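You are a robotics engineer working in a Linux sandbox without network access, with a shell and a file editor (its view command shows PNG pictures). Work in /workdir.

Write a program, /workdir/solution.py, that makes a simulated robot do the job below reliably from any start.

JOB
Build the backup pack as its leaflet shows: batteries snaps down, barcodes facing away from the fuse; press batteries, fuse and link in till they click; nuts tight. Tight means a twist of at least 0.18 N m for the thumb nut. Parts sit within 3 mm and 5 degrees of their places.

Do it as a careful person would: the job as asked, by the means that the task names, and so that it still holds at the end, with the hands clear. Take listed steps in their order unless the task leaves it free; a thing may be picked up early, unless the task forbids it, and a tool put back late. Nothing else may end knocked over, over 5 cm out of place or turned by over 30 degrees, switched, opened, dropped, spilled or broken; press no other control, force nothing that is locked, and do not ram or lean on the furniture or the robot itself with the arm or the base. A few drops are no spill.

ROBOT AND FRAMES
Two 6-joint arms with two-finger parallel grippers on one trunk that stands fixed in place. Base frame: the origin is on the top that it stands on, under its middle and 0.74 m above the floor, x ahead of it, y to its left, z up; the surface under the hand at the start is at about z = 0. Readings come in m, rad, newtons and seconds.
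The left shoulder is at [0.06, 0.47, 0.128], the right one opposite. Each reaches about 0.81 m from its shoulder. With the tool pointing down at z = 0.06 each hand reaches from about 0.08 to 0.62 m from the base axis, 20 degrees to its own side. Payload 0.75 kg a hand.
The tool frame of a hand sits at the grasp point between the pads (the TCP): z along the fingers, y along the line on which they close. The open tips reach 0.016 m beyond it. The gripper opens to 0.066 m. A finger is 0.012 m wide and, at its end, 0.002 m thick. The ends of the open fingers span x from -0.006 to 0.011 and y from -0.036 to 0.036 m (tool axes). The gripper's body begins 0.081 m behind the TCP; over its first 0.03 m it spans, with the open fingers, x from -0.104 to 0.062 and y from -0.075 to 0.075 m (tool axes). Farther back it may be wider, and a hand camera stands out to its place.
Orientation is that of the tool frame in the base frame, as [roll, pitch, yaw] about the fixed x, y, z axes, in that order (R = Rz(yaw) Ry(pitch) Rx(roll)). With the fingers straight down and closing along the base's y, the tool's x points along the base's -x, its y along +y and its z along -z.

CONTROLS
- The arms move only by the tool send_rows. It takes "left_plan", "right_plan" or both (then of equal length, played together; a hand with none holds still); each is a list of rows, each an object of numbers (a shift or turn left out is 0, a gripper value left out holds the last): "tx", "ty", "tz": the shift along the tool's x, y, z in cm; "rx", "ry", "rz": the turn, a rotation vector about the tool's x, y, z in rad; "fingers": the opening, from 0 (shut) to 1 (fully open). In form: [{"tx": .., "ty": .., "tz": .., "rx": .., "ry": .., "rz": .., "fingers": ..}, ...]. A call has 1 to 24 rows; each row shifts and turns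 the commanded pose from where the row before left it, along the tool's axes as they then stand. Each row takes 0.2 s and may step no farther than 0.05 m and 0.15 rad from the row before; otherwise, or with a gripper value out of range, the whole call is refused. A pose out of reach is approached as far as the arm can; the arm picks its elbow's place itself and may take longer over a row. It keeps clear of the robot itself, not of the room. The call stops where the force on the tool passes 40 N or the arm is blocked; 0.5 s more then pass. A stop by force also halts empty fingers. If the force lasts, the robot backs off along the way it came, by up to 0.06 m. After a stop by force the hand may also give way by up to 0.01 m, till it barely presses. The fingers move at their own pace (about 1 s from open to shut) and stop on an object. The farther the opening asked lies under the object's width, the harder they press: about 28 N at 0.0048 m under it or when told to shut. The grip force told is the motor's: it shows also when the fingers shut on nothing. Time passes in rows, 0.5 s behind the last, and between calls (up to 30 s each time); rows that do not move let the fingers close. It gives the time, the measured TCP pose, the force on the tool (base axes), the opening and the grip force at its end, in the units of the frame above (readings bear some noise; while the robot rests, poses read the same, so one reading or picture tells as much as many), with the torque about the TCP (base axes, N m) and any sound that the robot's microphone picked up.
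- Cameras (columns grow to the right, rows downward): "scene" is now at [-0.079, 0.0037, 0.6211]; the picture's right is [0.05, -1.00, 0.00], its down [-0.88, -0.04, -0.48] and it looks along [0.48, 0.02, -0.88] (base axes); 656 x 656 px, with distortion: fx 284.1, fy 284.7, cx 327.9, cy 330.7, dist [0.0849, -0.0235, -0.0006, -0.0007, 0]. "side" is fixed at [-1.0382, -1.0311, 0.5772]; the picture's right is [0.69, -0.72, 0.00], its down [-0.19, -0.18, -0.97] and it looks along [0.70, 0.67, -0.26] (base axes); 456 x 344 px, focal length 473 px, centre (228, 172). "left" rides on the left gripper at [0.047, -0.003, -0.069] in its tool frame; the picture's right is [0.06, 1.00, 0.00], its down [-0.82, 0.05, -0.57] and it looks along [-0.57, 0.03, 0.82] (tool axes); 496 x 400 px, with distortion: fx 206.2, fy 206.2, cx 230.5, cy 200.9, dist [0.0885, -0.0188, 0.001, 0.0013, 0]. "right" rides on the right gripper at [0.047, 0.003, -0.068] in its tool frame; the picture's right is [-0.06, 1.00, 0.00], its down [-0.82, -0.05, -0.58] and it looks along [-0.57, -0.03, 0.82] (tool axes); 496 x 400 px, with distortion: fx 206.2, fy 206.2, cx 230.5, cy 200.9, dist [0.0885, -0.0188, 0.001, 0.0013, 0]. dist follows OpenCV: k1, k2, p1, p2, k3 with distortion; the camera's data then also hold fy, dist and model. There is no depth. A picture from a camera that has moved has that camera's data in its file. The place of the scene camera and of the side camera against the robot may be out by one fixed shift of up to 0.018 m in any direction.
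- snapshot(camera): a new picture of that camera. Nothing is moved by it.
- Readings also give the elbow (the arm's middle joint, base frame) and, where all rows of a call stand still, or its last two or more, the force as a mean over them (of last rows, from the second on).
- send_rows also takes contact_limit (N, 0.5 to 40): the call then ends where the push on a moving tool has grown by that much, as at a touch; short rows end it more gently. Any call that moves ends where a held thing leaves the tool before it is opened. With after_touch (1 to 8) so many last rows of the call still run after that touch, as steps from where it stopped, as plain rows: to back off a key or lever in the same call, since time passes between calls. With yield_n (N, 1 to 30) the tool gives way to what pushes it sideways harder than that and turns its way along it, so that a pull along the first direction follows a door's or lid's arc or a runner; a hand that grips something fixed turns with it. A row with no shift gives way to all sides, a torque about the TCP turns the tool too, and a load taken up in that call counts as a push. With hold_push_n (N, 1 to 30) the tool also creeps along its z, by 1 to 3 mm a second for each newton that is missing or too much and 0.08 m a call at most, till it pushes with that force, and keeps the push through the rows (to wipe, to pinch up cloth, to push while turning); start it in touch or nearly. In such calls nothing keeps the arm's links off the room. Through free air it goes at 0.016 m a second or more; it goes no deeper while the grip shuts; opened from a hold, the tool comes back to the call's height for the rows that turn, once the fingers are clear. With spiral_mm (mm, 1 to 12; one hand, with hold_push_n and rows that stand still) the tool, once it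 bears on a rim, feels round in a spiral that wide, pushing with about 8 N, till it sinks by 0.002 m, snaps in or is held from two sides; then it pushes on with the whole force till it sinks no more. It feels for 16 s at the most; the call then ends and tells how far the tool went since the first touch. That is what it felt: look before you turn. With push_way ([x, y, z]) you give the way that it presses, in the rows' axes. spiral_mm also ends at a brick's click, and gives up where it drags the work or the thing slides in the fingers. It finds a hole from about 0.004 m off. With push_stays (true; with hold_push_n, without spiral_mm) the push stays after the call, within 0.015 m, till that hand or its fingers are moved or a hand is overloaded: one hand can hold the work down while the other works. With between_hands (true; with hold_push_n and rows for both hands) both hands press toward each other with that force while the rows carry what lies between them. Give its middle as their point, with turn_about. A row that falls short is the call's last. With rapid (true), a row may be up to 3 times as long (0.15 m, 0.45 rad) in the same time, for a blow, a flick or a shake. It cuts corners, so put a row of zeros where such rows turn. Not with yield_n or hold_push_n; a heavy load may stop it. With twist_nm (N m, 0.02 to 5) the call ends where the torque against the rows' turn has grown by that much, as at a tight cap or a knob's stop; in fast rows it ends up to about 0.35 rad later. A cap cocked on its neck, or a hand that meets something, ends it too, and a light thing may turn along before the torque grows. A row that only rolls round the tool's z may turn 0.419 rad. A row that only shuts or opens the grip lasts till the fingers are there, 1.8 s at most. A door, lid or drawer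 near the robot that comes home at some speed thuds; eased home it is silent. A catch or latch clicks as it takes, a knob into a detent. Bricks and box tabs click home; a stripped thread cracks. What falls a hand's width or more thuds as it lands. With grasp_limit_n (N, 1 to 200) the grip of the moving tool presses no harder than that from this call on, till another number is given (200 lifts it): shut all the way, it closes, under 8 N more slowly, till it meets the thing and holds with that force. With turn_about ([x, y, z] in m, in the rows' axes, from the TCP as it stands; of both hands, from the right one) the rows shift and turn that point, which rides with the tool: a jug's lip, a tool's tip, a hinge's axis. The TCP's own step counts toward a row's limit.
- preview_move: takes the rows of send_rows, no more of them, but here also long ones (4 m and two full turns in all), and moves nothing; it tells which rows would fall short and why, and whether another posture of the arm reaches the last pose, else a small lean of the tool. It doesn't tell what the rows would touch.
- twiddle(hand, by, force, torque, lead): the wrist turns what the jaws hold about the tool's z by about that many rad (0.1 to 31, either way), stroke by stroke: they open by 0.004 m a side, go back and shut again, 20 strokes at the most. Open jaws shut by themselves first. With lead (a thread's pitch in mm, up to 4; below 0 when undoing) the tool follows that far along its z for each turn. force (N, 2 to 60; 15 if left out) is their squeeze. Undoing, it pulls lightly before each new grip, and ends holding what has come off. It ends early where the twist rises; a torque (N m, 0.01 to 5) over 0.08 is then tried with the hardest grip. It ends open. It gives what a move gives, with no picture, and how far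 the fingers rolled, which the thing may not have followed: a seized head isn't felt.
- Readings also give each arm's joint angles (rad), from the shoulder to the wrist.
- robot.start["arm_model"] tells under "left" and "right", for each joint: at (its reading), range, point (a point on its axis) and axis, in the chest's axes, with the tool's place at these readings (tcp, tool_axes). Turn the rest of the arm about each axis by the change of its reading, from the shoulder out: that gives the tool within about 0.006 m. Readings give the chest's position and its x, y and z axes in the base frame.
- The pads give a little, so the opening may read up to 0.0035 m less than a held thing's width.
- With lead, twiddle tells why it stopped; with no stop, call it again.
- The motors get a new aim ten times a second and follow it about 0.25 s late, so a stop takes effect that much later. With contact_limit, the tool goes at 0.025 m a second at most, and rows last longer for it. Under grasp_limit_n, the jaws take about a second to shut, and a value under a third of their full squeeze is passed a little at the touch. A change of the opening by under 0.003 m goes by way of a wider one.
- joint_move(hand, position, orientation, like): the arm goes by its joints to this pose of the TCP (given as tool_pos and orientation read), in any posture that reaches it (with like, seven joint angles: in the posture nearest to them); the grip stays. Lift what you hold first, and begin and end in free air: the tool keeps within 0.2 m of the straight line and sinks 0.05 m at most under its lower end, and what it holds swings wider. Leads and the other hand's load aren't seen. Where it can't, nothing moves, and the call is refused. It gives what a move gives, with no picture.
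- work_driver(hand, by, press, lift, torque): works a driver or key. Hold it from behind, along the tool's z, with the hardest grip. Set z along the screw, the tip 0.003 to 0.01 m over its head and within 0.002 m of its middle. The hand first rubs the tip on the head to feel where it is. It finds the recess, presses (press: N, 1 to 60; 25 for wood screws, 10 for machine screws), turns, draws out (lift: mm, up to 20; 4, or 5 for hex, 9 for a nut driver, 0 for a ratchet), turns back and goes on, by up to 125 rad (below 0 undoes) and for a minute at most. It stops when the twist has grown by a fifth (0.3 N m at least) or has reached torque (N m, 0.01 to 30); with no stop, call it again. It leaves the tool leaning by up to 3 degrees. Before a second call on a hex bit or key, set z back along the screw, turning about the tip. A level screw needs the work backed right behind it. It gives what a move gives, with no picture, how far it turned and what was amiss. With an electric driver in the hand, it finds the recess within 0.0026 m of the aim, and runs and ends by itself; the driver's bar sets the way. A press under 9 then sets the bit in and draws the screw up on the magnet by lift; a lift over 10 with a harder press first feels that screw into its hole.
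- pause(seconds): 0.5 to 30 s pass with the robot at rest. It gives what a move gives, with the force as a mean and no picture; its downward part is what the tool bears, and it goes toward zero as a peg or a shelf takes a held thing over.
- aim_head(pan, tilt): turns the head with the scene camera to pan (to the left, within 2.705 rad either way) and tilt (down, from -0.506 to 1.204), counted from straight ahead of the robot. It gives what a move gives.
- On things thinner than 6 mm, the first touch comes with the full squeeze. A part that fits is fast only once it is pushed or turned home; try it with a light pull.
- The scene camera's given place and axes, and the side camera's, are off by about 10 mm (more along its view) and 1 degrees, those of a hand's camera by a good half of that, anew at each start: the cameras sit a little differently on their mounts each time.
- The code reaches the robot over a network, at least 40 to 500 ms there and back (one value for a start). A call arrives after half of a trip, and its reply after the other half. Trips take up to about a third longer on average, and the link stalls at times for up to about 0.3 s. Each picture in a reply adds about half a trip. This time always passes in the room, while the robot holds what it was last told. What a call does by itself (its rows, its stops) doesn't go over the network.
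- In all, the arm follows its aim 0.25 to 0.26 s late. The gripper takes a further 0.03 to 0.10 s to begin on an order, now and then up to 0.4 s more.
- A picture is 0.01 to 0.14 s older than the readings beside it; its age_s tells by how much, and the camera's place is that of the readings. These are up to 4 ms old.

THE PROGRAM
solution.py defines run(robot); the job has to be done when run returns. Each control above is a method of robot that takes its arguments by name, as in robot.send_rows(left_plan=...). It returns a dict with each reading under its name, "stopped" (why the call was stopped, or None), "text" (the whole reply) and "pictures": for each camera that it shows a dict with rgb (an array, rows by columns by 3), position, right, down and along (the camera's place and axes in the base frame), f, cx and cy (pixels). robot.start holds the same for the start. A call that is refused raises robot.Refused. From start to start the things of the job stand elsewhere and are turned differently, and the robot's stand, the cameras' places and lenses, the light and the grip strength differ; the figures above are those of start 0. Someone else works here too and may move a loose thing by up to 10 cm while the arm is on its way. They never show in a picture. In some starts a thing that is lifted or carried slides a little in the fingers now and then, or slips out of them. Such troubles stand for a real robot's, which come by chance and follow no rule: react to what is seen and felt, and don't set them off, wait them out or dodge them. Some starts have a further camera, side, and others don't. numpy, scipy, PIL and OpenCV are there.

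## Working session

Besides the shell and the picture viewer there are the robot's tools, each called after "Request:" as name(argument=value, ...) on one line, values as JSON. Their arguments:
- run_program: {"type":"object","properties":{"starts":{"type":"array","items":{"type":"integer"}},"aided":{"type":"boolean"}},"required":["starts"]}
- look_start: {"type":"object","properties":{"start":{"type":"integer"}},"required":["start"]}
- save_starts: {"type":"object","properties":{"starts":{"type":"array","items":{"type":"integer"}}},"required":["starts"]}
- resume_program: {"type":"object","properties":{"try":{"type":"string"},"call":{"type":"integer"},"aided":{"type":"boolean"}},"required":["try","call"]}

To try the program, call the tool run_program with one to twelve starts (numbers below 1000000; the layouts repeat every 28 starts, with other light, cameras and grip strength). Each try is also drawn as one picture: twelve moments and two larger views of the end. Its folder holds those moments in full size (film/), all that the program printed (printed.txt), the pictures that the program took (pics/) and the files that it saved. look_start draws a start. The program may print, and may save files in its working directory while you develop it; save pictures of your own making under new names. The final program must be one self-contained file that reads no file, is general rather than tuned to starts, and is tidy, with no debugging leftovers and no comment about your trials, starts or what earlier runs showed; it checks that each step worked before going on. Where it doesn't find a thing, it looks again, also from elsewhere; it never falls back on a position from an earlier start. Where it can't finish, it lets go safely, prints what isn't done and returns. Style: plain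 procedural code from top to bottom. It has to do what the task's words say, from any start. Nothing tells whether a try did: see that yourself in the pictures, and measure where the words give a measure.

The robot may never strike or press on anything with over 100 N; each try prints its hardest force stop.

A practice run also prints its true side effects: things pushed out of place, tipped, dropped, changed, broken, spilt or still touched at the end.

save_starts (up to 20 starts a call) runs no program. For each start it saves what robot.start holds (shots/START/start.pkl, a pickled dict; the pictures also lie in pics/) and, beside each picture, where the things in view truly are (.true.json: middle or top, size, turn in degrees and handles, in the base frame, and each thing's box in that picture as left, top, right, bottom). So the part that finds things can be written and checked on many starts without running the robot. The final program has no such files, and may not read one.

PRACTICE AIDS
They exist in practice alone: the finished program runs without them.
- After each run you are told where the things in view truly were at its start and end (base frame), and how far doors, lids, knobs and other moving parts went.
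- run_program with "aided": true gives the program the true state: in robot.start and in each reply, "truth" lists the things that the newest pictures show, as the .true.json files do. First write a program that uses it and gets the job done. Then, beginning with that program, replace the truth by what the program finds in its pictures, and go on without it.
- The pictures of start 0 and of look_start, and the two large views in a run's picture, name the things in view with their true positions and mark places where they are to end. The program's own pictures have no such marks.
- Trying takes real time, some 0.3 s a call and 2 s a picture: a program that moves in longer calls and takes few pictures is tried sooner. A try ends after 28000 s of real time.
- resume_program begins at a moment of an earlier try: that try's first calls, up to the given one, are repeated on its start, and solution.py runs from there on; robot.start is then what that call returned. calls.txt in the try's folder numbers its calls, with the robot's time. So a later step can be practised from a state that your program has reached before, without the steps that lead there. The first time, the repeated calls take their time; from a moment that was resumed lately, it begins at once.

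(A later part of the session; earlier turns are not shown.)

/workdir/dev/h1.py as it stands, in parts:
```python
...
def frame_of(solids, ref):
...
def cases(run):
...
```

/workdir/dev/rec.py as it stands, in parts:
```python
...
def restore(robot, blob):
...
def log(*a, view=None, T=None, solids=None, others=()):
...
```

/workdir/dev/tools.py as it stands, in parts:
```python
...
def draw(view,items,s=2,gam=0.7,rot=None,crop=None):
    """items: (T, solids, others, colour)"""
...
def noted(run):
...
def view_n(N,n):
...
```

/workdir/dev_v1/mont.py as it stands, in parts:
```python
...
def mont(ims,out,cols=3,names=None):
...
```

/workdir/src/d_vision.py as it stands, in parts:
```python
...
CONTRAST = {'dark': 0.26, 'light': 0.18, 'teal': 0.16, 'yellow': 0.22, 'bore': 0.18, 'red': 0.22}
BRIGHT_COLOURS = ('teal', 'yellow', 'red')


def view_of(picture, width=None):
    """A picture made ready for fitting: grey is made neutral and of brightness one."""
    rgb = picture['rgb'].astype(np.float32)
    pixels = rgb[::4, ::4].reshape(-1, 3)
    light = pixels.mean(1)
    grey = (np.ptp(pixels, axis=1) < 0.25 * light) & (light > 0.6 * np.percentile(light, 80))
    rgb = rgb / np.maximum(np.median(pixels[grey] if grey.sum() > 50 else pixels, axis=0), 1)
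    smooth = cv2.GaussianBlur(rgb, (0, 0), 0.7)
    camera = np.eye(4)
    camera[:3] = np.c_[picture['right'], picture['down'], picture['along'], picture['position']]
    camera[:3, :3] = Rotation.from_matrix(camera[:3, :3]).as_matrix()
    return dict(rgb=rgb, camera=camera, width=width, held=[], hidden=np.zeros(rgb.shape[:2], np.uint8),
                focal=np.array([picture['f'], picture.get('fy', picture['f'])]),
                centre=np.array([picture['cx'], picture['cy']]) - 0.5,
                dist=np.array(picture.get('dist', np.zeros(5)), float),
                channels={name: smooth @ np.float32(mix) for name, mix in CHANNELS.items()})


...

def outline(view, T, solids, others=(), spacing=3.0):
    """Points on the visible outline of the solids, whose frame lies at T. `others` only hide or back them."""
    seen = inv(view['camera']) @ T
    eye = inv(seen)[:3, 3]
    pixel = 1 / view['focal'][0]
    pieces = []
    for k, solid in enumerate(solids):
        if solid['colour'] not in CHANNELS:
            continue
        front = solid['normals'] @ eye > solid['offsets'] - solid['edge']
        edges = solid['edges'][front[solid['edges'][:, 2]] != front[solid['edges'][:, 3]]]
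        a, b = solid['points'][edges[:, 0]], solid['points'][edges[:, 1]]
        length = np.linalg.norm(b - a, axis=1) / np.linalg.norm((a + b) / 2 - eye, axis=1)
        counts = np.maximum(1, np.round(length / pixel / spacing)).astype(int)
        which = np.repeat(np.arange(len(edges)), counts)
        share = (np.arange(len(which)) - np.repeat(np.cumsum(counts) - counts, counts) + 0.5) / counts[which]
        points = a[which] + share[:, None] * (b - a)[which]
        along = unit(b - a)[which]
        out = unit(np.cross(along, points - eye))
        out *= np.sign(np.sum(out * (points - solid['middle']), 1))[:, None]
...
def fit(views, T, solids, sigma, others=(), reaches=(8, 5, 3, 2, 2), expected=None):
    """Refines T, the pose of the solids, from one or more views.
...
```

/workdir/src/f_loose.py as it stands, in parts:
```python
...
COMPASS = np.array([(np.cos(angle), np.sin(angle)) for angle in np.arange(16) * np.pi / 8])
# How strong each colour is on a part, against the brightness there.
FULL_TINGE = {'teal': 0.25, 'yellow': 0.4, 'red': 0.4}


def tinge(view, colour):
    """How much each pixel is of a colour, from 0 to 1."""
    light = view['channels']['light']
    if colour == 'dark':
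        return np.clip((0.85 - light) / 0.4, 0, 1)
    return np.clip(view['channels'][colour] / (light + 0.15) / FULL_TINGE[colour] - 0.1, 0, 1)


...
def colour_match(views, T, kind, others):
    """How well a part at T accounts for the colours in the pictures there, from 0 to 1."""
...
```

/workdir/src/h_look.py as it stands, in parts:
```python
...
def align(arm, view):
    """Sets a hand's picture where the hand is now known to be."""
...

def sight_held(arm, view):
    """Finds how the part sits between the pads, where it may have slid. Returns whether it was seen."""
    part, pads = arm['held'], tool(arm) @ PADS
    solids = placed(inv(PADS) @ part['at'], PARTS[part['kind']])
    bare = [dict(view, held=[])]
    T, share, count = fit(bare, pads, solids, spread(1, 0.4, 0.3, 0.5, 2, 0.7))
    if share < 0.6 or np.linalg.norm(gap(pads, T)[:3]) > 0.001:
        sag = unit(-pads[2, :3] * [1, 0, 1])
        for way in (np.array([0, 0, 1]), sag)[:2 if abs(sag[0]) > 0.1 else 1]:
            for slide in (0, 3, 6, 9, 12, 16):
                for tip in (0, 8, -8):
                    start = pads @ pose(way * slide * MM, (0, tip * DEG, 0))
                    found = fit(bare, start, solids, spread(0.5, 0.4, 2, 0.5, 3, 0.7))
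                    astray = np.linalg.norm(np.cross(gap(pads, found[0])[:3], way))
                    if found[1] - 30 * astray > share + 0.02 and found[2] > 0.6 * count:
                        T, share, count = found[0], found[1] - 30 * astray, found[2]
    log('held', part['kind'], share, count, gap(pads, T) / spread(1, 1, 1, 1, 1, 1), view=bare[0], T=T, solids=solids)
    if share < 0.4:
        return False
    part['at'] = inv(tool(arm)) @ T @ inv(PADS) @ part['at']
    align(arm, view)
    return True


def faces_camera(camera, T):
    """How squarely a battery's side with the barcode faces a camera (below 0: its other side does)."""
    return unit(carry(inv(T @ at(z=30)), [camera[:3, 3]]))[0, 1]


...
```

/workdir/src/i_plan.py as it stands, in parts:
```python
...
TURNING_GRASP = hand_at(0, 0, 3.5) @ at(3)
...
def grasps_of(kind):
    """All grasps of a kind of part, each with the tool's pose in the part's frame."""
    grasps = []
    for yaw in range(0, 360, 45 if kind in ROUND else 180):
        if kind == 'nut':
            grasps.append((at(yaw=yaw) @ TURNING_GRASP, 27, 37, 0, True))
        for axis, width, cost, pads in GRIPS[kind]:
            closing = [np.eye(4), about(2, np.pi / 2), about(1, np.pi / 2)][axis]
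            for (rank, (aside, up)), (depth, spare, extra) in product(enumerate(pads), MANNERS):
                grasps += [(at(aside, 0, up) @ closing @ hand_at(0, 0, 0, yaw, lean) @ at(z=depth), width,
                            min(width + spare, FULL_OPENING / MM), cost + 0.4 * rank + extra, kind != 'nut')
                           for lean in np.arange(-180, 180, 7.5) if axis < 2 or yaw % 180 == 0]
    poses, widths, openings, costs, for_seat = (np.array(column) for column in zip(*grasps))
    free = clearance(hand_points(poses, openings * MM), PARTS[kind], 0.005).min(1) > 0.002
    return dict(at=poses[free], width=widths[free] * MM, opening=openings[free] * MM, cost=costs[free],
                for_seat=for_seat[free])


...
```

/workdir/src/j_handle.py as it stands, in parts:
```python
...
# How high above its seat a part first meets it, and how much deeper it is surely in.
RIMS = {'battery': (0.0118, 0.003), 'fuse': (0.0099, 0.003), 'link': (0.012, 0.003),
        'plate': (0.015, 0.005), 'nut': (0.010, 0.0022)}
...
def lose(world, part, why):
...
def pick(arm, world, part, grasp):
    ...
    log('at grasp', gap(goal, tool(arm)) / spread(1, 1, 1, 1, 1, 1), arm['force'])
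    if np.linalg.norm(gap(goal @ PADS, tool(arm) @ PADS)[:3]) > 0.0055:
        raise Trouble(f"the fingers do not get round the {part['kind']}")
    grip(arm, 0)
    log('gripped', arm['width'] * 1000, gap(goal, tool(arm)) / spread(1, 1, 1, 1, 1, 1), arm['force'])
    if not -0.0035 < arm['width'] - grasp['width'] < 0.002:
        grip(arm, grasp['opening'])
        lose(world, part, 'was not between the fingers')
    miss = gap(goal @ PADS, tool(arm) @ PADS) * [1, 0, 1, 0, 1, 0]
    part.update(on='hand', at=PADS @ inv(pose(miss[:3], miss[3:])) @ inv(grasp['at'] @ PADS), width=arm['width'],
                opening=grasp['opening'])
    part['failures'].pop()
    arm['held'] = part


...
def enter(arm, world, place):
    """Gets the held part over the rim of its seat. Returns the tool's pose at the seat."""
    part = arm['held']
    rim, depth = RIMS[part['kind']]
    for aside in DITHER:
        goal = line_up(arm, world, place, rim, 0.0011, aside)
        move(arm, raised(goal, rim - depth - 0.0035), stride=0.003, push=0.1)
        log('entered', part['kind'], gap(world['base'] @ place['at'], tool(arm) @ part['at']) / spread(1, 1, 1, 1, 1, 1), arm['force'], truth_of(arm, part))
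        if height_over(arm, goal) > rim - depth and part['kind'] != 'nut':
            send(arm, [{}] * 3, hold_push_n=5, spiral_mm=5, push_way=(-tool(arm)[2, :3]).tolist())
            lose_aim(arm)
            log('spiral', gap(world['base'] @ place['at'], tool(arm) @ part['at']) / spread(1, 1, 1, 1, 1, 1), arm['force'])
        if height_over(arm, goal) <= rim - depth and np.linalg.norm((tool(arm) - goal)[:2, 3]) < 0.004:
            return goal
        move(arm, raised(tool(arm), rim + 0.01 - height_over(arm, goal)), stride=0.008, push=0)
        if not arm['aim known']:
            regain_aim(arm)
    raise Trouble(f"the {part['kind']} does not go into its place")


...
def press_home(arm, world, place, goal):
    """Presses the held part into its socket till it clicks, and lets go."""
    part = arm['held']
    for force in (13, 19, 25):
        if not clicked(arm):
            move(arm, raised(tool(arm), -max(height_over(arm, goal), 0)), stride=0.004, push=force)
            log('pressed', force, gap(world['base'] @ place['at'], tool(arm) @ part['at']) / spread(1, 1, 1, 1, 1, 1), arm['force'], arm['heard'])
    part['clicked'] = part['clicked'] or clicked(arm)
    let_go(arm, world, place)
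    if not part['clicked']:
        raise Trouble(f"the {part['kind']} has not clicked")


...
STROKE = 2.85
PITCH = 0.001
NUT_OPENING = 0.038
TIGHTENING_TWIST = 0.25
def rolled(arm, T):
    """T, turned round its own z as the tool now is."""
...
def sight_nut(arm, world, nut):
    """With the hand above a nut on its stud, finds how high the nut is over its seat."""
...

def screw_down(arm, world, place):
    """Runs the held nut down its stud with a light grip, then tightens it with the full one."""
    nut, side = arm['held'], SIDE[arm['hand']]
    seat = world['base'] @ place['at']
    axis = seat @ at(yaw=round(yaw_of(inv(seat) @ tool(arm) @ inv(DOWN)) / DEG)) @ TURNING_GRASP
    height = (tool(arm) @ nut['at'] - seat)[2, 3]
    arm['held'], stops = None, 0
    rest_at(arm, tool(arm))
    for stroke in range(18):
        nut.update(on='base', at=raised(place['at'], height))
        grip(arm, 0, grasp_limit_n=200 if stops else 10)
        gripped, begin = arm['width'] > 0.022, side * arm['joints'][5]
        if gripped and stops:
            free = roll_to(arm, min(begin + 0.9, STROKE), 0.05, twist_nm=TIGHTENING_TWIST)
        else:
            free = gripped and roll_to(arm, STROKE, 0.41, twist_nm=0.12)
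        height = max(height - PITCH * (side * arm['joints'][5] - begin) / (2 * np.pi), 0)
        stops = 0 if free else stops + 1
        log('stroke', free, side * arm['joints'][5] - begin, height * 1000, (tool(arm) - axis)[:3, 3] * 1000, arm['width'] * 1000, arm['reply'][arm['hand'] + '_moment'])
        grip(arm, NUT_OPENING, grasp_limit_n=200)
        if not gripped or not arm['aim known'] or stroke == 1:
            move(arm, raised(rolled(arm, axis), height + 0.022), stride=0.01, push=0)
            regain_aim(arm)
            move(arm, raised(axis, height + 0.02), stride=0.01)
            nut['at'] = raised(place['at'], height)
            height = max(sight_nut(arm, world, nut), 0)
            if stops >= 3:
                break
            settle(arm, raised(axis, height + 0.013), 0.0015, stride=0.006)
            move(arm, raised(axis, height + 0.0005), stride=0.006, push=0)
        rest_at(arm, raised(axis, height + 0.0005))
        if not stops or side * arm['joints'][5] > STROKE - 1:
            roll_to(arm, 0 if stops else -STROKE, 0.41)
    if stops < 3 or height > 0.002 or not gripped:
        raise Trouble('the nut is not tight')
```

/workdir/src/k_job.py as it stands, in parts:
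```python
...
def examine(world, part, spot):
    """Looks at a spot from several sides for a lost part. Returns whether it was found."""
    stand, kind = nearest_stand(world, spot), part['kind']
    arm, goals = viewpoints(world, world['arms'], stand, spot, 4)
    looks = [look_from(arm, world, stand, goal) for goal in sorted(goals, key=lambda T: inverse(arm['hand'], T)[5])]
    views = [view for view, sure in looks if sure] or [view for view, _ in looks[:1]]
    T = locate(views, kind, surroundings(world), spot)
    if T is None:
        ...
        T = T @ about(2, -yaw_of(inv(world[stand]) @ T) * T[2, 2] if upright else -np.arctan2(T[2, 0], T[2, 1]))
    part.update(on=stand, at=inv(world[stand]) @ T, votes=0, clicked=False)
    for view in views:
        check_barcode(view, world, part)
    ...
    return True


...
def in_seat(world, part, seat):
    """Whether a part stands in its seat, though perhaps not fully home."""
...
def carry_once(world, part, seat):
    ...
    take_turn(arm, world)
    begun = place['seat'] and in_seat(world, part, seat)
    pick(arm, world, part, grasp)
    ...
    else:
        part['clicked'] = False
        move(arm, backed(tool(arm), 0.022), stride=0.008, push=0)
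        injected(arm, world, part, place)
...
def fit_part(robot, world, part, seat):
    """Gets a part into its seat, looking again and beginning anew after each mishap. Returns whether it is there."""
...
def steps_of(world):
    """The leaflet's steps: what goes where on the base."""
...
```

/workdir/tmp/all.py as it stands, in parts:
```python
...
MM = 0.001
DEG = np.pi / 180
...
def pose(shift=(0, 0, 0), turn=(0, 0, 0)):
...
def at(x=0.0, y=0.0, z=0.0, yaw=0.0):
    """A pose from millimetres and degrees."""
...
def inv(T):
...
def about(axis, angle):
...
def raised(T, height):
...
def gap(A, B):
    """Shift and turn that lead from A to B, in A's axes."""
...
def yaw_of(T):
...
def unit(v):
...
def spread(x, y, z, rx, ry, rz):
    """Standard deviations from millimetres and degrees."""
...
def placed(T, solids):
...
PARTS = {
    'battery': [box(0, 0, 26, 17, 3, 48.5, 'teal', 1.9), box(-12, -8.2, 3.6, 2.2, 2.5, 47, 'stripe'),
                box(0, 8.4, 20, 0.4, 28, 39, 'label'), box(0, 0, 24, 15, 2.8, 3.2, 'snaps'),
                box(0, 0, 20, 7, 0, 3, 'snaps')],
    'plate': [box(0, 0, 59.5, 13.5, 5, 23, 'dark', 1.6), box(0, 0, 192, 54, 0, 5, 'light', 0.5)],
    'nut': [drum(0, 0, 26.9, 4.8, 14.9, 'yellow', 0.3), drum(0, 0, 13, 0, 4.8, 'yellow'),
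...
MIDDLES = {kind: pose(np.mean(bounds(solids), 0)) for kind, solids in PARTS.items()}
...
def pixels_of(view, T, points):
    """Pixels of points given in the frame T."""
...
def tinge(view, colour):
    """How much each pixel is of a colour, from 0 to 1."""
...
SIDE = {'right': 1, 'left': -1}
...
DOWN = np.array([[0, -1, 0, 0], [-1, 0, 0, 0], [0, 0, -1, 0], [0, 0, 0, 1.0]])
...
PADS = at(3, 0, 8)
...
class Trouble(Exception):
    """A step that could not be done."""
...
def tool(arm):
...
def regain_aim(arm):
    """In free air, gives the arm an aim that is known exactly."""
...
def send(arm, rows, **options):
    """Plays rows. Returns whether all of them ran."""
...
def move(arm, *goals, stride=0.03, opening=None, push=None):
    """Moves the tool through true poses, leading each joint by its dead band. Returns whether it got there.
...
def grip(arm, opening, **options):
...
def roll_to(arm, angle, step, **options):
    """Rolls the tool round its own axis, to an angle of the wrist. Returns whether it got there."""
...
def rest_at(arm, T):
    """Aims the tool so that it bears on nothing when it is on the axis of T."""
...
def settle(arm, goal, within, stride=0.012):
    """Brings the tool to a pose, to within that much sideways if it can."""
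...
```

```bash
cd /workdir; python3 - <<'EOF'
import re
p='src/d_vision.py'; s=open(p).read()
s=s.replace('''def outline(view, T, solids, others=(), spacing=3.0):
    """Points on the visible outline of the solids, whose frame lies at T. `others` only hide or back them."""
''','''def outline(view, T, solids, others=(), spacing=3.0):
    """Points on the visible outline of the solids, whose frame lies at T. `others` only hide or back them.

    A glossy face that is seen almost edge on loses its colour, so the edge before it counts as outline too.
    """
''')
s=s.replace('''        front = solid['normals'] @ eye > solid['offsets'] - solid['edge']
        edges = solid['edges'][front[solid['edges'][:, 2]] != front[solid['edges'][:, 3]]]
''','''        facing = (solid['normals'] @ eye - solid['offsets'] + solid['edge']) / np.linalg.norm(solid['middle'] - eye)
        facing = np.sort(facing[solid['edges'][:, 2:]], 1)
        glare = GLARE * (solid['colour'] == 'teal')
        edges = solid['edges'][(facing[:, 0] <= 0) & (facing[:, 1] > 0) | (facing[:, 0] <= glare) & (facing[:, 1] > 2 * glare)]
''')
s=s.replace('''BRIGHT_COLOURS = ('teal', 'yellow', 'red')
''','''BRIGHT_COLOURS = ('teal', 'yellow', 'red')
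GLARE = 0.2
''')
open(p,'w').write(s)
p='src/h_look.py'; s=open(p).read()
a=s.index('def sight_held'); b=s.index('def faces_camera')
s=s[:a]+'''def fit_held(view, pads, solids):
    """Where a part is that was grasped at the pads: still there, or slid down between them and perhaps tipped."""
    T, share, count = fit([view], pads, solids, spread(0.8, 0.4, 0.3, 0.5, 0.3, 0.7), reaches=(5, 3, 2, 2))
    down = unit(-pads[2, :3] * [1, 0, 1])
    for way in (np.array([0, 0, 1]), down)[:2 if abs(down[0]) > 0.1 else 1]:
        for slide, tip in product(range(0, 19, 3), (0, 5, -5)):
            start = pads @ pose(way * slide * MM, (0, tip * DEG, 0))
            found = fit([view], start, solids, spread(0.5, 0.4, 2, 0.5, 1.5, 0.7), reaches=(5, 3, 2, 2))
            moved = gap(pads, found[0]) / spread(1, 1, 1, 1, 1, 1)
            rating = found[1] - 0.05 - 0.015 * np.sum(np.cross(moved[:3], way) ** 2) - 0.002 * moved[4] ** 2
            if rating > share and found[2] > 0.6 * count and moved[:3] @ way > -1:
                T, share, count = found[0], rating, found[2]
    return T, share, count


def sight_held(arm, view):
    """Finds how the part sits between the pads. Returns whether it was seen."""
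    part, pads = arm['held'], tool(arm) @ PADS
    solids = placed(inv(PADS) @ part['grasped at'], PARTS[part['kind']])
    T, share, count = fit_held(dict(view, held=[]), pads, solids)
    log('held', part['kind'], share, count, gap(pads, T) / spread(1, 1, 1, 1, 1, 1), view=dict(view, held=[]), T=T, solids=solids)
    if share < 0.4:
        return False
    part['at'] = inv(tool(arm)) @ T @ inv(PADS) @ part['grasped at']
    align(arm, view)
    return True


'''+s[b:]
open(p,'w').write(s)
EOF
cd dev; cat > h3.py <<'EOF'
from h1 import *
ims=[];names=[]
for run in sys.argv[1:]:
    last=None
    for c in cases(run):
        v,T,so,_=view_n(c['N'],c['n']); g=c['what'][4]*spread(1,1,1,1,1,1)
        pads=T@inv(pose(g[:3],g[3:]))
        if last and c['n']-last[0]<=2: so=last[1]
        last=(c['n'],so)
        t0=time.time(); T2,share,count=fit_held(v,pads,so); dt=time.time()-t0
        P=c['toW']@T2@frame_of(so,PARTS[c['kind']]); R=(c['toW']@T2)[:3,:3]
        err=R.T@((P@MIDDLES[c['kind']])[:3,3]-c['true']['centre'])*1000
        print(run,c['n'],c['kind'],'%.2f'%share,count,(gap(pads,T2)/spread(1,1,1,1,1,1)).round(1),'err',err.round(1),'tilt %.1f'%(np.arccos(P[2,2])/DEG),c['true']['tilt'],'%.1fs'%dt)
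EOF
python3 h3.py 24_0 24_26 25_0 25_26 | cut -c1-150
```

```text
24_0 26 battery 0.89 42 [ 0.5  0.1  0.1 -0.1 -0.   0. ] err [ 0.4  0.1 -0.9] tilt 0.3 0 0.2s
24_0 32 battery 0.89 44 [-0.  -0.1 -0.   0.1  0.  -0. ] err [ 0.2  0.  -0.8] tilt 0.4 2 0.2s
24_0 38 battery 0.86 43 [ 0.3  0.2  0.1 -0.2 -0.   0.1] err [ 0.9 -0.1 -1.2] tilt 0.4 1 0.2s
24_0 44 battery 0.72 34 [ 0.5 -0.   0.1  0.  -0.   0. ] err [ 0.9 -0.2 -1.4] tilt 0.1 0 0.2s
24_26 26 battery 0.92 41 [ 0.9  0.1  0.1 -0.   0.   0.1] err [-0.2 -0.5 -0.9] tilt 0.6 1 0.2s
24_26 34 battery 0.64 26 [ 0.4 -0.   0.  -0.   0.  -0. ] err [-0.2 -0.8 -1.5] tilt 0.2 0 0.4s
24_26 36 battery 0.71 29 [ 0.4  0.1  0.  -0.1  0.  -0. ] err [ 0.2 -0.2 -0.6] tilt 0.6 1 0.4s
25_0 19 battery 0.89 43 [-0.   0.2  0.  -0.1 -0.   0.1] err [ 0.5 -0.4 -1.2] tilt 0.2 1 0.2s
25_0 31 battery 0.93 47 [-0.   0.1 -0.  -0.   0.   0. ] err [ 0.1  0.2 -0.7] tilt 0.1 1 0.2s
25_0 37 battery 0.90 45 [ 0.6  0.2  0.1 -0.1  0.   0.1] err [ 0.9 -0.  -1.2] tilt 0.1 0 0.2s
25_0 47 battery 0.64 30 [ 0.   0.1  0.  -0.  -0.   0. ] err [ 0.   0.6 -0.9] tilt 0.1 0 0.2s
25_0 57 battery 0.88 37 [ 0.  -0.1  0.  -0.  -0.  -0.1] err [-0.2  0.  -1.6] tilt 0.8 1 0.4s
25_0 59 battery 0.67 29 [-0.1 -0.1  0.  -0.  -0.  -0. ] err [-0.3 -0.7 -1.4] tilt 0.5 1 0.4s
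25_0 65 battery 0.76 38 [ 0.2  0.1  0.  -0.1 -0.   0.1] err [-0.1 -0.1 -0.6] tilt 0.2 0 0.2s
25_0 71 plate 0.71 215 [-0.  -0.   0.3  0.   0.  -0.5] err [-0.8 -0.6 -1.1] tilt 0.5 0 0.4s
25_0 73 plate 0.72 218 [-0.  -0.1  0.3 -0.   0.  -0.5] err [-0.5 -0.1 -0.8] tilt 3.7 4 0.3s
25_0 81 nut 0.90 57 [ 0.5 -0.1  0.1 -0.   0.   0. ] err [-0.3  0.4 -1.3] tilt 0.5 0 0.2s
25_0 95 nut 0.95 64 [ 0.4  0.   0.  -0.  -0.   0. ] err [ 0.1 -0.2 -1.1] tilt 0.3 1 0.5s
25_0 99 nut 0.92 55 [-0.1 -0.   0.  -0.   0.   0. ] err [-0.7  0.  -0.3] tilt 0.5 1 0.2s
25_0 101 nut 0.92 54 [-0.4 -0.   0.  -0.   0.  -0. ] err [-1.3  0.3  0.2] tilt 0.5 2 0.2s
25_0 115 fuse 0.87 48 [-0.   0.1  0.1  0.   0.  -0. ] err [ 0.2 -0.6 -0.6] tilt 0.1 1 0.2s
25_0 117 fuse 0.87 48 [ 0.1  0.1  0.1  0.   0.  -0. ] err [-0.5 -0.2 -1. ] tilt 0.1 1 0.2s
25_0 123 link 0.98 33 [-0.7 -0.  -0.   0.  -0.  -0. ] err [-0.7 -0.6 -0.6] tilt 0.5 0 0.2s
25_26 19 battery 0.89 40 [ 1.6 -0.   0.1  0.1  0.  -0. ] err [ 0.9 -0.2 -0.7] tilt 0.5 1 0.2s
25_26 32 battery 0.60 25 [ 0.4  0.   0.  -0.1  0.  -0. ] err [ 0.2 -1.  -2. ] tilt 0.4 1 0.4s
25_26 34 battery 0.66 29 [ 0.5  0.1  0.  -0.1  0.   0. ] err [ 0.  -0.9 -1.4] tilt 0.9 1 0.4s
25_26 40 battery 0.90 40 [-0.6  0.1 -0.  -0.1 -0.   0.1] err [ 1.   0.4 -1.6] tilt 0.3 0 0.2s
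25_26 50 battery 0.66 34 [-1.1 -0.   8.9  0.1 -4.1  0. ] err [ 1.   0.6 -2.7] tilt 4.0 2 0.4s
25_26 52 battery 0.75 37 [-2.  -0.  10.7  0.  -3.3  0. ] err [ 0.7  0.4 -0.3] tilt 1.0 1 0.5s
25_26 63 battery 0.59 59 [ 0.2  0.1  3.  -0.  -2.   0.1] err [-0.2  1.   0. ] tilt 1.9 4 0.5s
25_26 65 battery 0.60 61 [-0.1  0.   4.5  0.1 -4.5  0. ] err [-1.2  0.3  1.7] tilt 3.2 3 0.4s
25_26 67 battery 0.51 54 [ 0.1  0.1  3.6 -0.  -5.3  0.1] err [-0.6  0.9  1. ] tilt 4.0 6 0.5s
25_26 69 battery 0.58 61 [-0.4  0.1  4.8 -0.  -5.   0.1] err [-0.9  0.3  2.7] tilt 4.7 6 0.5s
25_26 71 battery 0.71 69 [-0.3  0.1  4.4 -0.  -1.2  0. ] err [-1.2  0.6  2. ] tilt 8.7 9 0.4s
25_26 73 battery 0.69 68 [-0.1  0.1  3.3 -0.1 -1.3  0. ] err [-0.4  0.5  0.6] tilt 9.0 9 0.5s
25_26 75 battery 0.69 69 [-0.   0.1  3.2 -0.  -2.2  0. ] err [-0.4  0.   1.1] tilt 8.1 8 0.4s
25_26 77 battery 0.71 70 [-0.1  0.1  2.7 -0.3 -1.4  0. ] err [-0.5 -0.1  1.4] tilt 9.2 8 0.4s
```

```bash
cd /workdir; grep -E "part (link|fuse)" runs/025_start0/log.txt | cut -c1-120; cd dev; cat > h4.py <<'EOF'
from tools import *
N=noted('25_0'); ims=[]
for n in sorted(N):
    if N[n][1]['what'][:2] in (('part','link'),('part','fuse')):
        v,T,so,ot=view_n(N,n); c=pixels_of(v,T,np.zeros((1,3)))[0].astype(int); crop=(c[0]-40,c[1]-40,c[0]+40,c[1]+40)
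        ims.append(draw(v,[(T,so,ot,(0,255,0))],s=4,crop=crop))
        for col in ('red','yellow'):
            t=tinge(v,col)[crop[1]:crop[3],crop[0]:crop[2]]
            ims.append(cv2.rotate(cv2.resize(cv2.applyColorMap(np.clip(t*255,0,255).astype(np.uint8),cv2.COLORMAP_TURBO),None,fx=4,fy=4,interpolation=cv2.INTER_NEAREST),cv2.ROTATE_180))
mont(ims[-12:],'/workdir/tmp/m.png',6,['']*12)
EOF
python3 h4.py
```

```text
 338  541.1 [112] part fuse 0.992 51 0.863 [-0.05  0.22 -0.02  0.05  0.12  0.17]
 340  543.5 [114] part fuse 0.991 71 0.923 [-0.03  0.04 -0.03 -0.03  0.16 -0.  ]
 355  563.0 [120] part fuse 0.979 74 0.936 [ 0.01  0.08 -0.04  0.03  0.04 -0.21]
 357  569.3 [122] part link 0.997 55 0.491 [-0.07  0.01 -0.01 -0.02 -0.11 -0.03]
 370  586.5 [126] part link 0.974 61 0.495 [-0.15 -0.03 -0.01  0.09 -0.03 -0.04]
```

View /workdir/tmp/m.png

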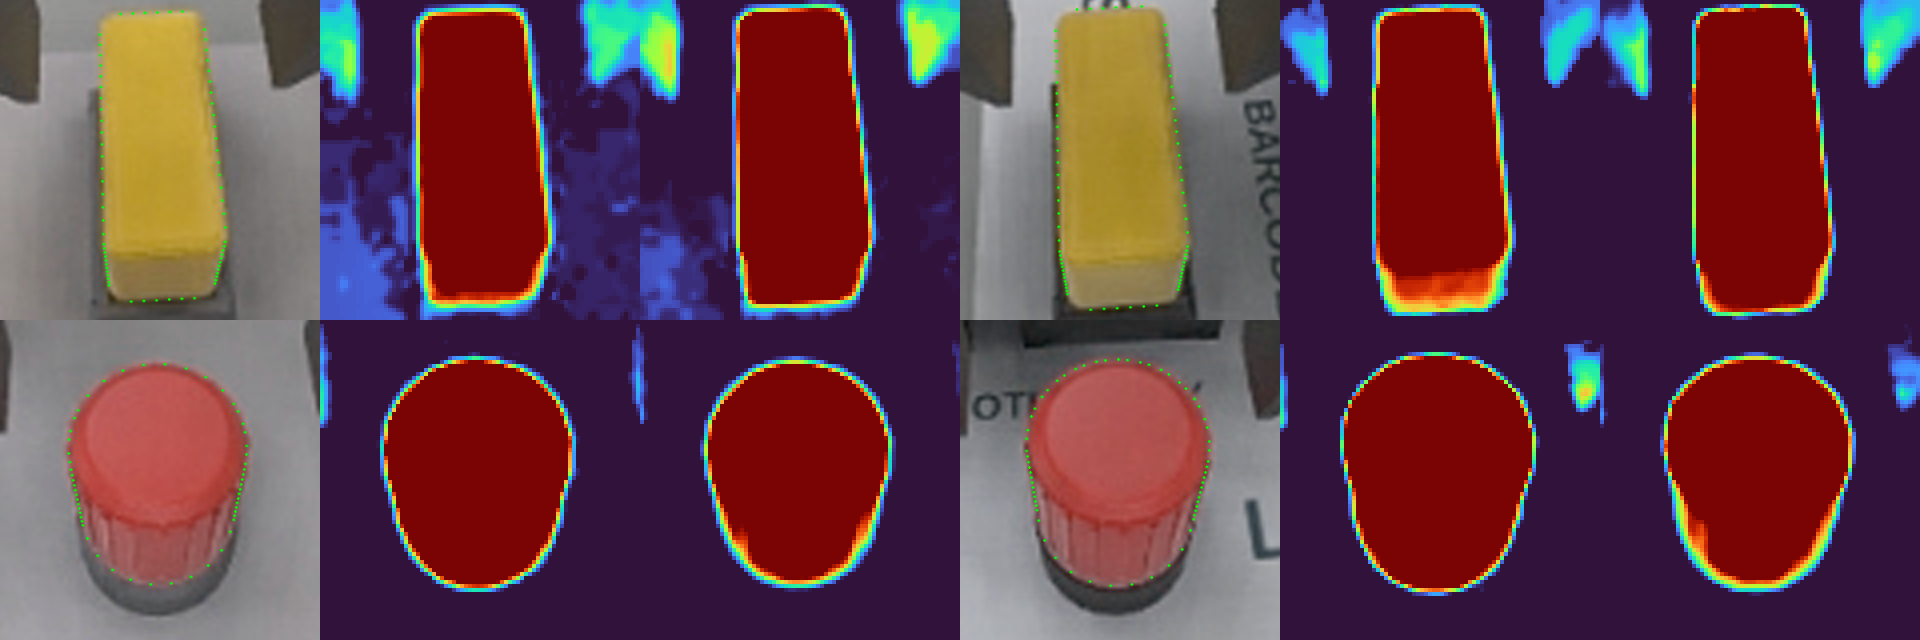

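```bash
cd /workdir; python3 - <<'EOF'
def sub(p,a,b,n=1):
    s=open(p).read(); assert s.count(a)>=1,(p,a); open(p,'w').write(s.replace(a,b))
sub('src/f_loose.py','''# How strong each colour is on a part, against the brightness there.
FULL_TINGE = {'teal': 0.25, 'yellow': 0.4, 'red': 0.4}
''','''# For each colour, a mix of red, green and blue that reaches the brightness only on parts of that colour.
TINGES = {'teal': (-6.4, 3.2, 3.2), 'yellow': (0, 3.6, -3.6), 'red': (3.3, -5.5, 2.2)}
''')
sub('src/f_loose.py','''np.clip(view['channels'][colour] / (light + 0.15) / FULL_TINGE[colour] - 0.1, 0, 1)''','''np.clip(view['smooth'] @ np.float32(TINGES[colour]) / (light + 0.15) - 0.1, 0, 1)''')
sub('src/d_vision.py','return dict(rgb=rgb, camera=camera,','return dict(rgb=rgb, smooth=smooth, camera=camera,')
sub('src/i_plan.py','cost + 0.4 * rank + extra,','cost + 0.4 * rank + abs(aside) / 3 + extra,')
sub('src/j_handle.py','''    miss = gap(goal @ PADS, tool(arm) @ PADS) * [1, 0, 1, 0, 1, 0]
    part.update(on='hand', at=PADS @ inv(pose(miss[:3], miss[3:])) @ inv(grasp['at'] @ PADS), width=arm['width'],
                opening=grasp['opening'])
''','''    miss = gap(goal @ PADS, tool(arm) @ PADS) * [1, 0, 1, 0, 1, 0]
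    held_at = PADS @ inv(pose(miss[:3], miss[3:])) @ inv(grasp['at'] @ PADS)
    part.update({'on': 'hand', 'at': held_at, 'grasped at': held_at, 'width': arm['width'], 'opening': grasp['opening']})
''')
sub('src/j_handle.py',"""RIMS = {'battery': (0.0118, 0.003),""","""RIMS = {'battery': (0.0118, 0.0026),""")
sub('src/j_handle.py','np.linalg.norm((tool(arm) - goal)[:2, 3]) < 0.004:','np.linalg.norm((tool(arm) - goal)[:2, 3]) < 0.008:')
sub('src/j_handle.py','''        raise Trouble(f"the {part['kind']} has not clicked")''','''        part['jammed'] = True
        lose(world, part, 'has not clicked')''')
sub('src/k_job.py',"at=inv(world[stand]) @ T, votes=0, clicked=False)","at=inv(world[stand]) @ T, votes=0)")
sub('src/k_job.py',"begun = place['seat'] and in_seat(world, part, seat)","begun = place['seat'] and in_seat(world, part, seat) and not part['jammed']")
sub('src/k_job.py',"        part['clicked'] = False\n","        part.update(clicked=False, jammed=False)\n")
sub('src/k_job.py',"votes=0, clicked=False)\n                       for","votes=0, clicked=False, jammed=False)\n                       for")
p='src/j_handle.py'; s=open(p).read()
a=s.index('def screw_down')
s=s[:a]+'''def screw_down(arm, world, place):
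    """Runs the held nut down its stud with a light grip, then tightens it slowly with the full one.

    It is tight once the twist has stopped three strokes in a row, and it is seen to lie on the plate.
    """
    nut, side = arm['held'], SIDE[arm['hand']]
    seat = world['base'] @ place['at']
    axis = seat @ at(yaw=round(yaw_of(inv(seat) @ tool(arm) @ inv(DOWN)) / DEG)) @ TURNING_GRASP
    height = (tool(arm) @ nut['at'] - seat)[2, 3]
    arm['held'], stops = None, 0
    rest_at(arm, tool(arm))
    for stroke in range(20):
        nut.update(on='base', at=raised(place['at'], height))
        last = height < 0.0019
        grip(arm, 0, grasp_limit_n=200 if last else 10)
        gripped, begin = arm['width'] > 0.022, side * arm['joints'][5]
        if last:
            free = gripped and roll_to(arm, STROKE, 0.05 if stops else 0.1, twist_nm=TIGHTENING_TWIST)
        else:
            free = gripped and roll_to(arm, STROKE, 0.41, twist_nm=0.12)
        height = max(height - PITCH * (side * arm['joints'][5] - begin) / (2 * np.pi), 0)
        stops = stops + 1 if last and not free and arm['width'] > 0.022 else 0
        log('stroke', free, side * arm['joints'][5] - begin, height * 1000, (tool(arm) - axis)[:3, 3] * 1000, arm['width'] * 1000, arm['reply'][arm['hand'] + '_moment'])
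        grip(arm, NUT_OPENING, grasp_limit_n=200)
        if not free or not arm['aim known'] or stroke == 1:
            move(arm, raised(rolled(arm, axis), height + 0.022), stride=0.01, push=0)
            regain_aim(arm)
            move(arm, raised(axis, height + 0.02), stride=0.01)
            nut['at'] = raised(place['at'], height)
            height = max(sight_nut(arm, world, nut), 0)
            if stops >= 3 and height < 0.0015:
                tightening_test(arm, world, nut, axis, height)
                return
            settle(arm, raised(axis, height + 0.013), 0.0015, stride=0.006)
        if not stops:
            roll_to(arm, -STROKE, 0.41)
        move(arm, raised(rolled(arm, axis), height), stride=0.006, push=0)
        rest_at(arm, raised(axis, height))
    raise Trouble('the nut is not tight')
'''
open(p,'w').write(s)
EOF
cd dev; cat > h5.py <<'EOF'
from h1 import *
for run in sys.argv[1:]:
    N=noted(run)
    for n in sorted(N):
        w=N[n][1]['what']
        if w[0]=='part' and w[1] in ('link','fuse','nut'):
            v,T,so,ot=view_n(N,n); print(n,w[1],'%.2f -> %.2f'%(w[4],colour_match([v],T@frame_of(so,PARTS[w[1]]),w[1],ot)),end=' | ')
EOF
python3 h5.py 25_0
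cat > xn.py <<'EOF'

def tightening_test(arm, world, nut, axis, height):
    side = SIDE[arm['hand']]
    for twist in (0.25, 0.3, 0.4, 0.5, 0.7):
        settle(arm, raised(axis, height + 0.013), 0.0015, stride=0.006)
        move(arm, raised(rolled(arm, axis), height), stride=0.006, push=0)
        rest_at(arm, raised(axis, height))
        grip(arm, 0, grasp_limit_n=200)
        begin = side * arm['joints'][5]
        # hold steps, reading the moment at rest
        for k in range(1 if twist > 0.25 else 8):
            if twist > 0.25: free = roll_to(arm, min(begin + 1.0, STROKE), 0.03, twist_nm=twist)
            else: send(arm, [dict(rz=0.02), {}, {}, {}]); arm['aim'] = arm['aim'] @ about(2, 0.02)
            log('twist', twist, side * arm['joints'][5] - begin, arm['reply'][arm['hand'] + '_moment'], arm['heard'], arm['width'] * 1000, arm['reply'][arm['hand'] + '_grasp_force'])
        grip(arm, NUT_OPENING)
        move(arm, raised(rolled(arm, axis), height + 0.022), stride=0.01, push=0)
        regain_aim(arm)
        move(arm, raised(axis, height + 0.02), stride=0.01)
        sight_nut(arm, world, nut)

def run(robot):
    world = restore(robot, BLOB)
    for p in world['parts']: p['jammed'] = False
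    steps = steps_of(world)[7:9]
    for st in steps: fit_part(robot, world, *st[1:])
EOF
cd ..; dev/mk.sh xn.py runs/025_start0/state_step7.pkl; head -3 runs/025_start0/calls.txt | cut -c1-150; sed -n 149,153p runs/025_start0/calls.txt | cut -c1-150
```

```text
78 nut 0.90 -> 0.91 | 80 nut 0.94 -> 0.94 | 84 nut 0.94 -> 0.94 | 86 nut 0.95 -> 0.96 | 88 nut 0.95 -> 0.95 | 90 nut 0.95 -> 0.95 | 92 nut 0.92 -> 0.92 | 94 nut 0.94 -> 0.94 | 98 nut 0.92 -> 0.92 | 104 nut 0.94 -> 0.94 | 106 nut 0.95 -> 0.94 | 108 nut 0.94 -> 0.94 | 110 nut 0.94 -> 0.94 | 112 fuse 0.86 -> 0.87 | 114 fuse 0.92 -> 0.93 | 120 fuse 0.94 -> 0.94 | 122 link 0.49 -> 0.91 | 126 link 0.49 -> 0.93 | 1 1.0 s send_rows
2 1.7 s joint_move
3 4.3 s send_rows
149 228.7 s send_rows
150 230.0 s send_rows
151 230.1 s snapshot
152 235.5 s send_rows
153 235.5 s snapshot
```

Request:
resume_program(try="025_start0", call=151, aided=true)

```text
start 0: the program ran to its end; ended at 722 s after 312 calls; force stops 0; side effects: none; picture: runs/026_start0/film.png
truly, at the start (base frame, m): backup pack base middle [0.157, 0.02, 0.043], turned -89.0 degrees; clamp plate middle [0.167, -0.235, 0.028], turned -88.0 degrees; backup battery middle [0.196, 0.346, 0.032], turned -94.0 degrees; backup battery middle [0.191, 0.286, 0.032], turned 86.0 degrees; backup battery middle [0.186, 0.226, 0.032], turned -94.0 degrees; backup battery middle [0.141, 0.35, 0.032], turned 86.0 degrees; backup battery middle [0.136, 0.29, 0.032], turned -94.0 degrees; backup battery middle [0.131, 0.23, 0.032], turned -94.0 degrees; thumb nut middle [0.103, -0.267, 0.016], turned 92.0 degrees; thumb nut middle [0.105, -0.314, 0.016], turned 92.0 degrees; fuse carrier middle [0.1, -0.167, 0.025], turned -88.0 degrees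; link plug middle [0.102, -0.219, 0.027], turned 92.0 degrees; backup pack leaflet middle [0.366, -0.003, 0.133], turned -91.0 degrees; yellow t-shirt middle [0.315, 0.52, 0.011], its own corners (two of the hem, then the upper outer ends) [[0.435, 0.543, 0.013], [0.433, 0.478, 0.009], [0.347, 0.449, 0.009], [0.348, 0.592, 0.011]], the middle of its top edge [0.44, 0.522, 0.008], 27% lying open; vacuum head leaflet middle [0.621, 0.02, 0.133], turned -90.0 degrees; clamp board middle [0.134, -0.236, 0.009], turned -88.0 degrees
truly, at the end (base frame, m): backup pack base middle [0.158, 0.018, 0.043], turned -90.0 degrees; clamp plate middle [0.177, 0.018, 0.081], turned -90.0 degrees; backup battery middle [0.199, 0.062, 0.045], turned -90.0 degrees; backup battery middle [0.199, 0.018, 0.045], turned -90.0 degrees; backup battery middle [0.199, -0.026, 0.045], turned -90.0 degrees; backup battery middle [0.157, 0.062, 0.045], turned -90.0 degrees; backup battery middle [0.157, 0.018, 0.045], turned -90.0 degrees; backup battery middle [0.157, -0.026, 0.045], turned -90.0 degrees; thumb nut middle [0.178, -0.064, 0.082], turned -34.0 degrees; thumb nut middle [0.178, 0.1, 0.082], turned 141.0 degrees; fuse carrier middle [0.1, -0.167, 0.025], turned -88.0 degrees; link plug middle [0.102, -0.219, 0.027], turned 92.0 degrees; backup pack leaflet middle [0.366, -0.003, 0.133], turned -91.0 degrees; clamp board middle [0.134, -0.236, 0.009], turned -88.0 degrees; battery board middle [0.156, 0.289, 0.011], turned -94.0 degrees; teal t-shirt middle [0.366, -0.48, 0.011], its own corners (two of the hem, then the upper outer ends) [[0.485, -0.457, 0.013], [0.483, -0.522, 0.009], [0.397, -0.551, 0.009], [0.398, -0.408, 0.011]], the middle of its top edge [0.491, -0.478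, 0.008], 28% lying open
```

```bash
cd /workdir; grep -v -E "sight |settle|part nut|held nut" runs/026_start0/log.txt | cut -c1-170 | sed 's/; the commanded pose.*//'
```

```text
   0    0.0  plan nut right total 5.914 first 5.914 base SEAT [82. 20. 75.] w 27.0 37.0 tip [ 3.  -0.   3.5] lean 0.0 0.0
   6  240.3  at grasp [-0.73  0.27 -0.62 -0.04 -0.02  0.05] [-0.2  1.   1.7]
   7  241.3  gripped 26.0 [-0.63  0.27  0.08 -0.04 -0.18 -0.3 ] [-0.7 -1.2  6.7]
  12  250.4  entered nut [-0.1  -0.21  7.01 -0.02 -0.04  0.05] [-0.7 -1.8 10.9] TRUE [0.178, -0.061, 0.088] yaw 1.0 tilt 0 foot 81
  15  253.8  stroke True 1.557 6.762 [ 0.04 -0.28  7.08] 26.3 [-0.07, 0.04, 0.04]
  21  265.3  stroke True 5.686 5.857 [ 0.14 -0.68  5.58] 25.8 [0.01, -0.03, 0.05]
  26  271.8  nut at [81.98 20.05 80.69] TRUE [0.178, -0.061, 0.087] yaw -57.0 tilt 0 foot 80
  32  283.8  stroke True 5.679 4.784 [-0.03  0.68  5.81] 24.5 [-0.05, -0.02, 0.04]
  38  295.3  stroke True 5.676 3.88 [-0.13 -0.02  4.61] 24.5 [-0.02, -0.04, 0.06]
  44  306.7  stroke True 5.682 2.976 [-0.13  0.68  5.11] 24.7 [-0.03, -0.03, 0.03]
  50  317.8  stroke True 5.678 2.072 [-0.03  0.28  3.61] 24.5 [0.05, 0.0, 0.09]
  56  328.7  stroke True 5.676 1.169 [-0.23  1.28  2.51] 24.9 [0.04, -0.01, 0.03]
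  63  344.3   > send_rows ['stopped in row 11 (right hand): the torque grew by the amount asked
  63  344.3  stroke False 3.386 0.63 [-0.13  0.38  0.81] 24.1 [0.06, 0.01, -0.18]
  68  349.5  nut at [81.98 20.06 75.63] TRUE [0.178, -0.061, 0.082] yaw -22.0 tilt 0 foot 75
  73  355.7   > send_rows ['stopped in row 3 (right hand): the torque grew by the amount asked
  73  355.7  stroke False 0.06 0.625 [0.54 0.28 1.81] 24.2 [-0.03, 0.01, -0.2]
  78  359.7  nut at [81.98 20.06 75.64] TRUE [0.178, -0.061, 0.082] yaw -22.0 tilt 0 foot 75
  83  366.2   > send_rows ['stopped in row 3 (right hand): the torque grew by the amount asked
  83  366.2  stroke False 0.079 0.626 [-1.5   0.24  1.97] 24.4 [-0.08, 0.04, -0.15]
  88  370.2  nut at [81.99 20.05 75.64] TRUE [0.178, -0.061, 0.082] yaw -22.0 tilt 0 foot 75
  93  376.5  twist 0.25 0.006 [-0.06, -0.03, 0.15]  24.2 28.2
  94  377.9  twist 0.25 0.029 [-0.16, -0.03, 0.21]  24.2 27.6
  95  379.2  twist 0.25 0.042 [-0.1, 0.04, 0.21]  24.2 28.0
  96  380.6  twist 0.25 0.063 [-0.27, 0.05, 0.24]  24.2 27.9
  97  381.9  twist 0.25 0.082 [0.11, -0.01, 0.3]  24.3 28.0
  98  383.3  twist 0.25 0.104 [-0.25, 0.05, 0.25]  24.3 28.5
  99  384.7  twist 0.25 0.123 [-0.04, 0.02, 0.29]  24.5 27.7
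 100  386.0  twist 0.25 0.143 [-0.22, 0.06, 0.33]  24.5 28.2
 105  390.3  nut at [81.98 20.09 75.64] TRUE [0.178, -0.061, 0.082] yaw -25.0 tilt 0 foot 75
 110  397.2   > send_rows ['stopped in row 5 (right hand): the torque grew by the amount asked
 110  397.2  twist 0.3 0.109 [0.02, 0.04, -0.03]  24.1 28.1
 115  401.2  nut at [81.95 20.15 75.61] TRUE [0.178, -0.061, 0.082] yaw -26.0 tilt 0 foot 75
 120  409.3   > send_rows ['stopped in row 7 (right hand): the torque grew by the amount asked
 120  409.3  twist 0.4 0.163 [0.11, -0.05, 0.07]  24.5 27.7
 125  413.6  nut at [81.93 20.2  75.54] TRUE [0.178, -0.061, 0.082] yaw -26.0 tilt 0 foot 75
 130  424.8   > send_rows ['stopped in row 21 (right hand): the torque grew by the amount asked
 130  424.8  twist 0.5 0.559 [-0.06, 0.09, 0.01]  24.7 28.3
 135  429.6  nut at [81.91 20.24 75.48] TRUE [0.178, -0.061, 0.082] yaw -30.0 tilt 0 foot 75
 141  443.9  twist 0.7 0.971 [-0.1, 0.09, 0.6]  22.9 27.6
 146  449.4  nut at [81.9  20.27 75.42] TRUE [0.178, -0.063, 0.082] yaw -33.0 tilt 0 foot 75
 146  449.4  plan nut right total 12.1 first 6.042 base rest [ 80.  -40.   22.1] w 27.0 37.0 tip [ 0.39 -0.    7.03] lean 7.5 7.5
 152  467.2  at grasp [ 0.56 -0.22  0.97  0.22 -0.13  0.02] [-0.8  0.9  1.2]
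 153  468.2  gripped 25.8 [ 0.19  0.06  1.33 -0.06 -0.34  0.54] [1.1 0.9 5.7]
 158  479.0  put down [-1.5   0.61  0.5   0.16  0.22  0.01] [-0.8 -2.   6.9]
 161  482.1  plan nut left total 6.058 first 6.058 base SEAT [-82.  20.  75.] w 27.0 37.0 tip [-3.   0.   3.5] lean 0.0 0.0
 166  495.2  at grasp [-0.36 -1.3   0.12  0.19 -0.06  0.01] [-0.5 -1.1  0.2]
 167  496.3  gripped 26.2 [-0.16 -0.99  1.62  0.3  -0.06  0.06] [ 1.4 -0.9  4. ]
 172  504.0  entered nut [ 0.49  0.11  6.27  0.34 -0.09 -0.1 ] [-0.5  2.   9.9] TRUE [0.176, 0.101, 0.088] yaw -179.0 tilt 0 foot 81
 175  509.9  stroke True 4.203 5.6 [0.07 0.22 4.49] 26.4 [0.0, -0.02, 0.02]
 181  521.2  stroke True 5.661 4.699 [ 0.97 -0.88  5.19] 25.3 [0.0, 0.03, 0.05]
 187  532.4  nut at [-82.11  20.14  79.71] TRUE [0.176, 0.101, 0.087] yaw -29.0 tilt 0 foot 79
 194  543.8  stroke True 5.677 3.808 [ 0.32 -0.61  6.19] 24.4 [0.06, 0.0, 0.05]
 200  554.8  stroke True 5.673 2.905 [ 0.42 -0.81  5.29] 24.6 [-0.04, -0.01, 0.06]
 206  566.5  stroke True 5.681 2.001 [ 0.12 -0.61  4.79] 24.8 [-0.03, 0.01, 0.07]
 212  577.8  stroke True 5.673 1.098 [ 0.62 -0.81  3.59] 24.5 [-0.05, -0.03, 0.07]
 220  598.1  stroke True 5.684 0.193 [ 0.82 -1.51  1.69] 24.1 [-0.08, -0.05, 0.11]
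 226  608.1   > send_rows ['stopped in row 8 (left hand): the torque grew by the amount asked
 226  608.1  stroke False 0.685 0.084 [-0.58 -0.61  1.49] 24.3 [-0.02, 0.03, -0.24]
 231  613.4  nut at [-82.08  20.16  75.01] TRUE [0.176, 0.101, 0.082] yaw 160.0 tilt 0 foot 75
 236  620.2   > send_rows ['stopped in row 3 (left hand): the torque grew by the amount asked
 236  620.2  stroke False 0.031 0.009 [-1.25 -0.12  2.05] 24.1 [0.0, 0.02, -0.08]
 241  624.2  nut at [-82.1   20.16  74.98] TRUE [0.176, 0.101, 0.082] yaw 158.0 tilt 0 foot 75
 249  633.6   > send_rows ['stopped in row 3 (left hand): the torque grew by the amount asked
 249  633.6  stroke False 0.04 0 [-1.39 -0.03  0.97] 24.3 [0.03, 0.02, -0.09]
 254  637.6  nut at [-82.09  20.15  75.03] TRUE [0.176, 0.101, 0.082] yaw 158.0 tilt 0 foot 75
 259  644.1  twist 0.25 0.006 [0.07, 0.03, 0.21]  24.1 27.9
 260  645.5  twist 0.25 0.029 [0.17, 0.02, 0.2]  24.1 28.1
 261  646.8  twist 0.25 0.04 [-0.18, 0.04, 0.18]  24.1 28.1
 262  648.2  twist 0.25 0.066 [-0.02, -0.04, 0.27]  24.2 28.3
 263  649.5  twist 0.25 0.086 [-0.19, 0.03, 0.26]  24.2 28.2
 264  650.9  twist 0.25 0.11 [-0.01, 0.06, 0.25]  24.3 28.0
 265  652.3  twist 0.25 0.126 [0.2, -0.06, 0.26]  24.3 28.1
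 266  653.6  twist 0.25 0.145 [0.01, -0.09, 0.27]  24.3 27.6
 271  657.9  nut at [-82.12  20.29  74.91] TRUE [0.176, 0.101, 0.082] yaw 155.0 tilt 0 foot 75
 276  665.6   > send_rows ['stopped in row 6 (left hand): the torque grew by the amount asked
 276  665.6  twist 0.3 0.133 [-0.07, 0.05, -0.09]  24.3 28.5
 281  669.8  nut at [-82.15  20.41  74.75] TRUE [0.176, 0.101, 0.082] yaw 154.0 tilt 0 foot 75
 286  681.3   > send_rows ['stopped in row 17 (left hand): the torque grew by the amount asked
 286  681.3  twist 0.4 0.438 [-0.2, 0.18, -0.25]  24.8 28.1
 291  685.9  nut at [-82.19  20.51  74.59] TRUE [0.176, 0.101, 0.082] yaw 152.0 tilt 0 foot 75
 296  696.6   > send_rows ['stopped in row 18 (left hand): the torque grew by the amount asked
 296  696.6  twist 0.5 0.464 [-0.1, 0.06, -0.08]  24.3 27.5
 301  701.3  nut at [-82.22  20.56  74.5 ] TRUE [0.176, 0.101, 0.082] yaw 149.0 tilt 0 foot 75
 307  716.6  twist 0.7 0.974 [0.06, -0.12, 0.7]  22.3 28.1
 312  722.3  nut at [-82.24  20.64  74.4 ] TRUE [0.178, 0.1, 0.082] yaw 141.0 tilt 0 foot 75
```

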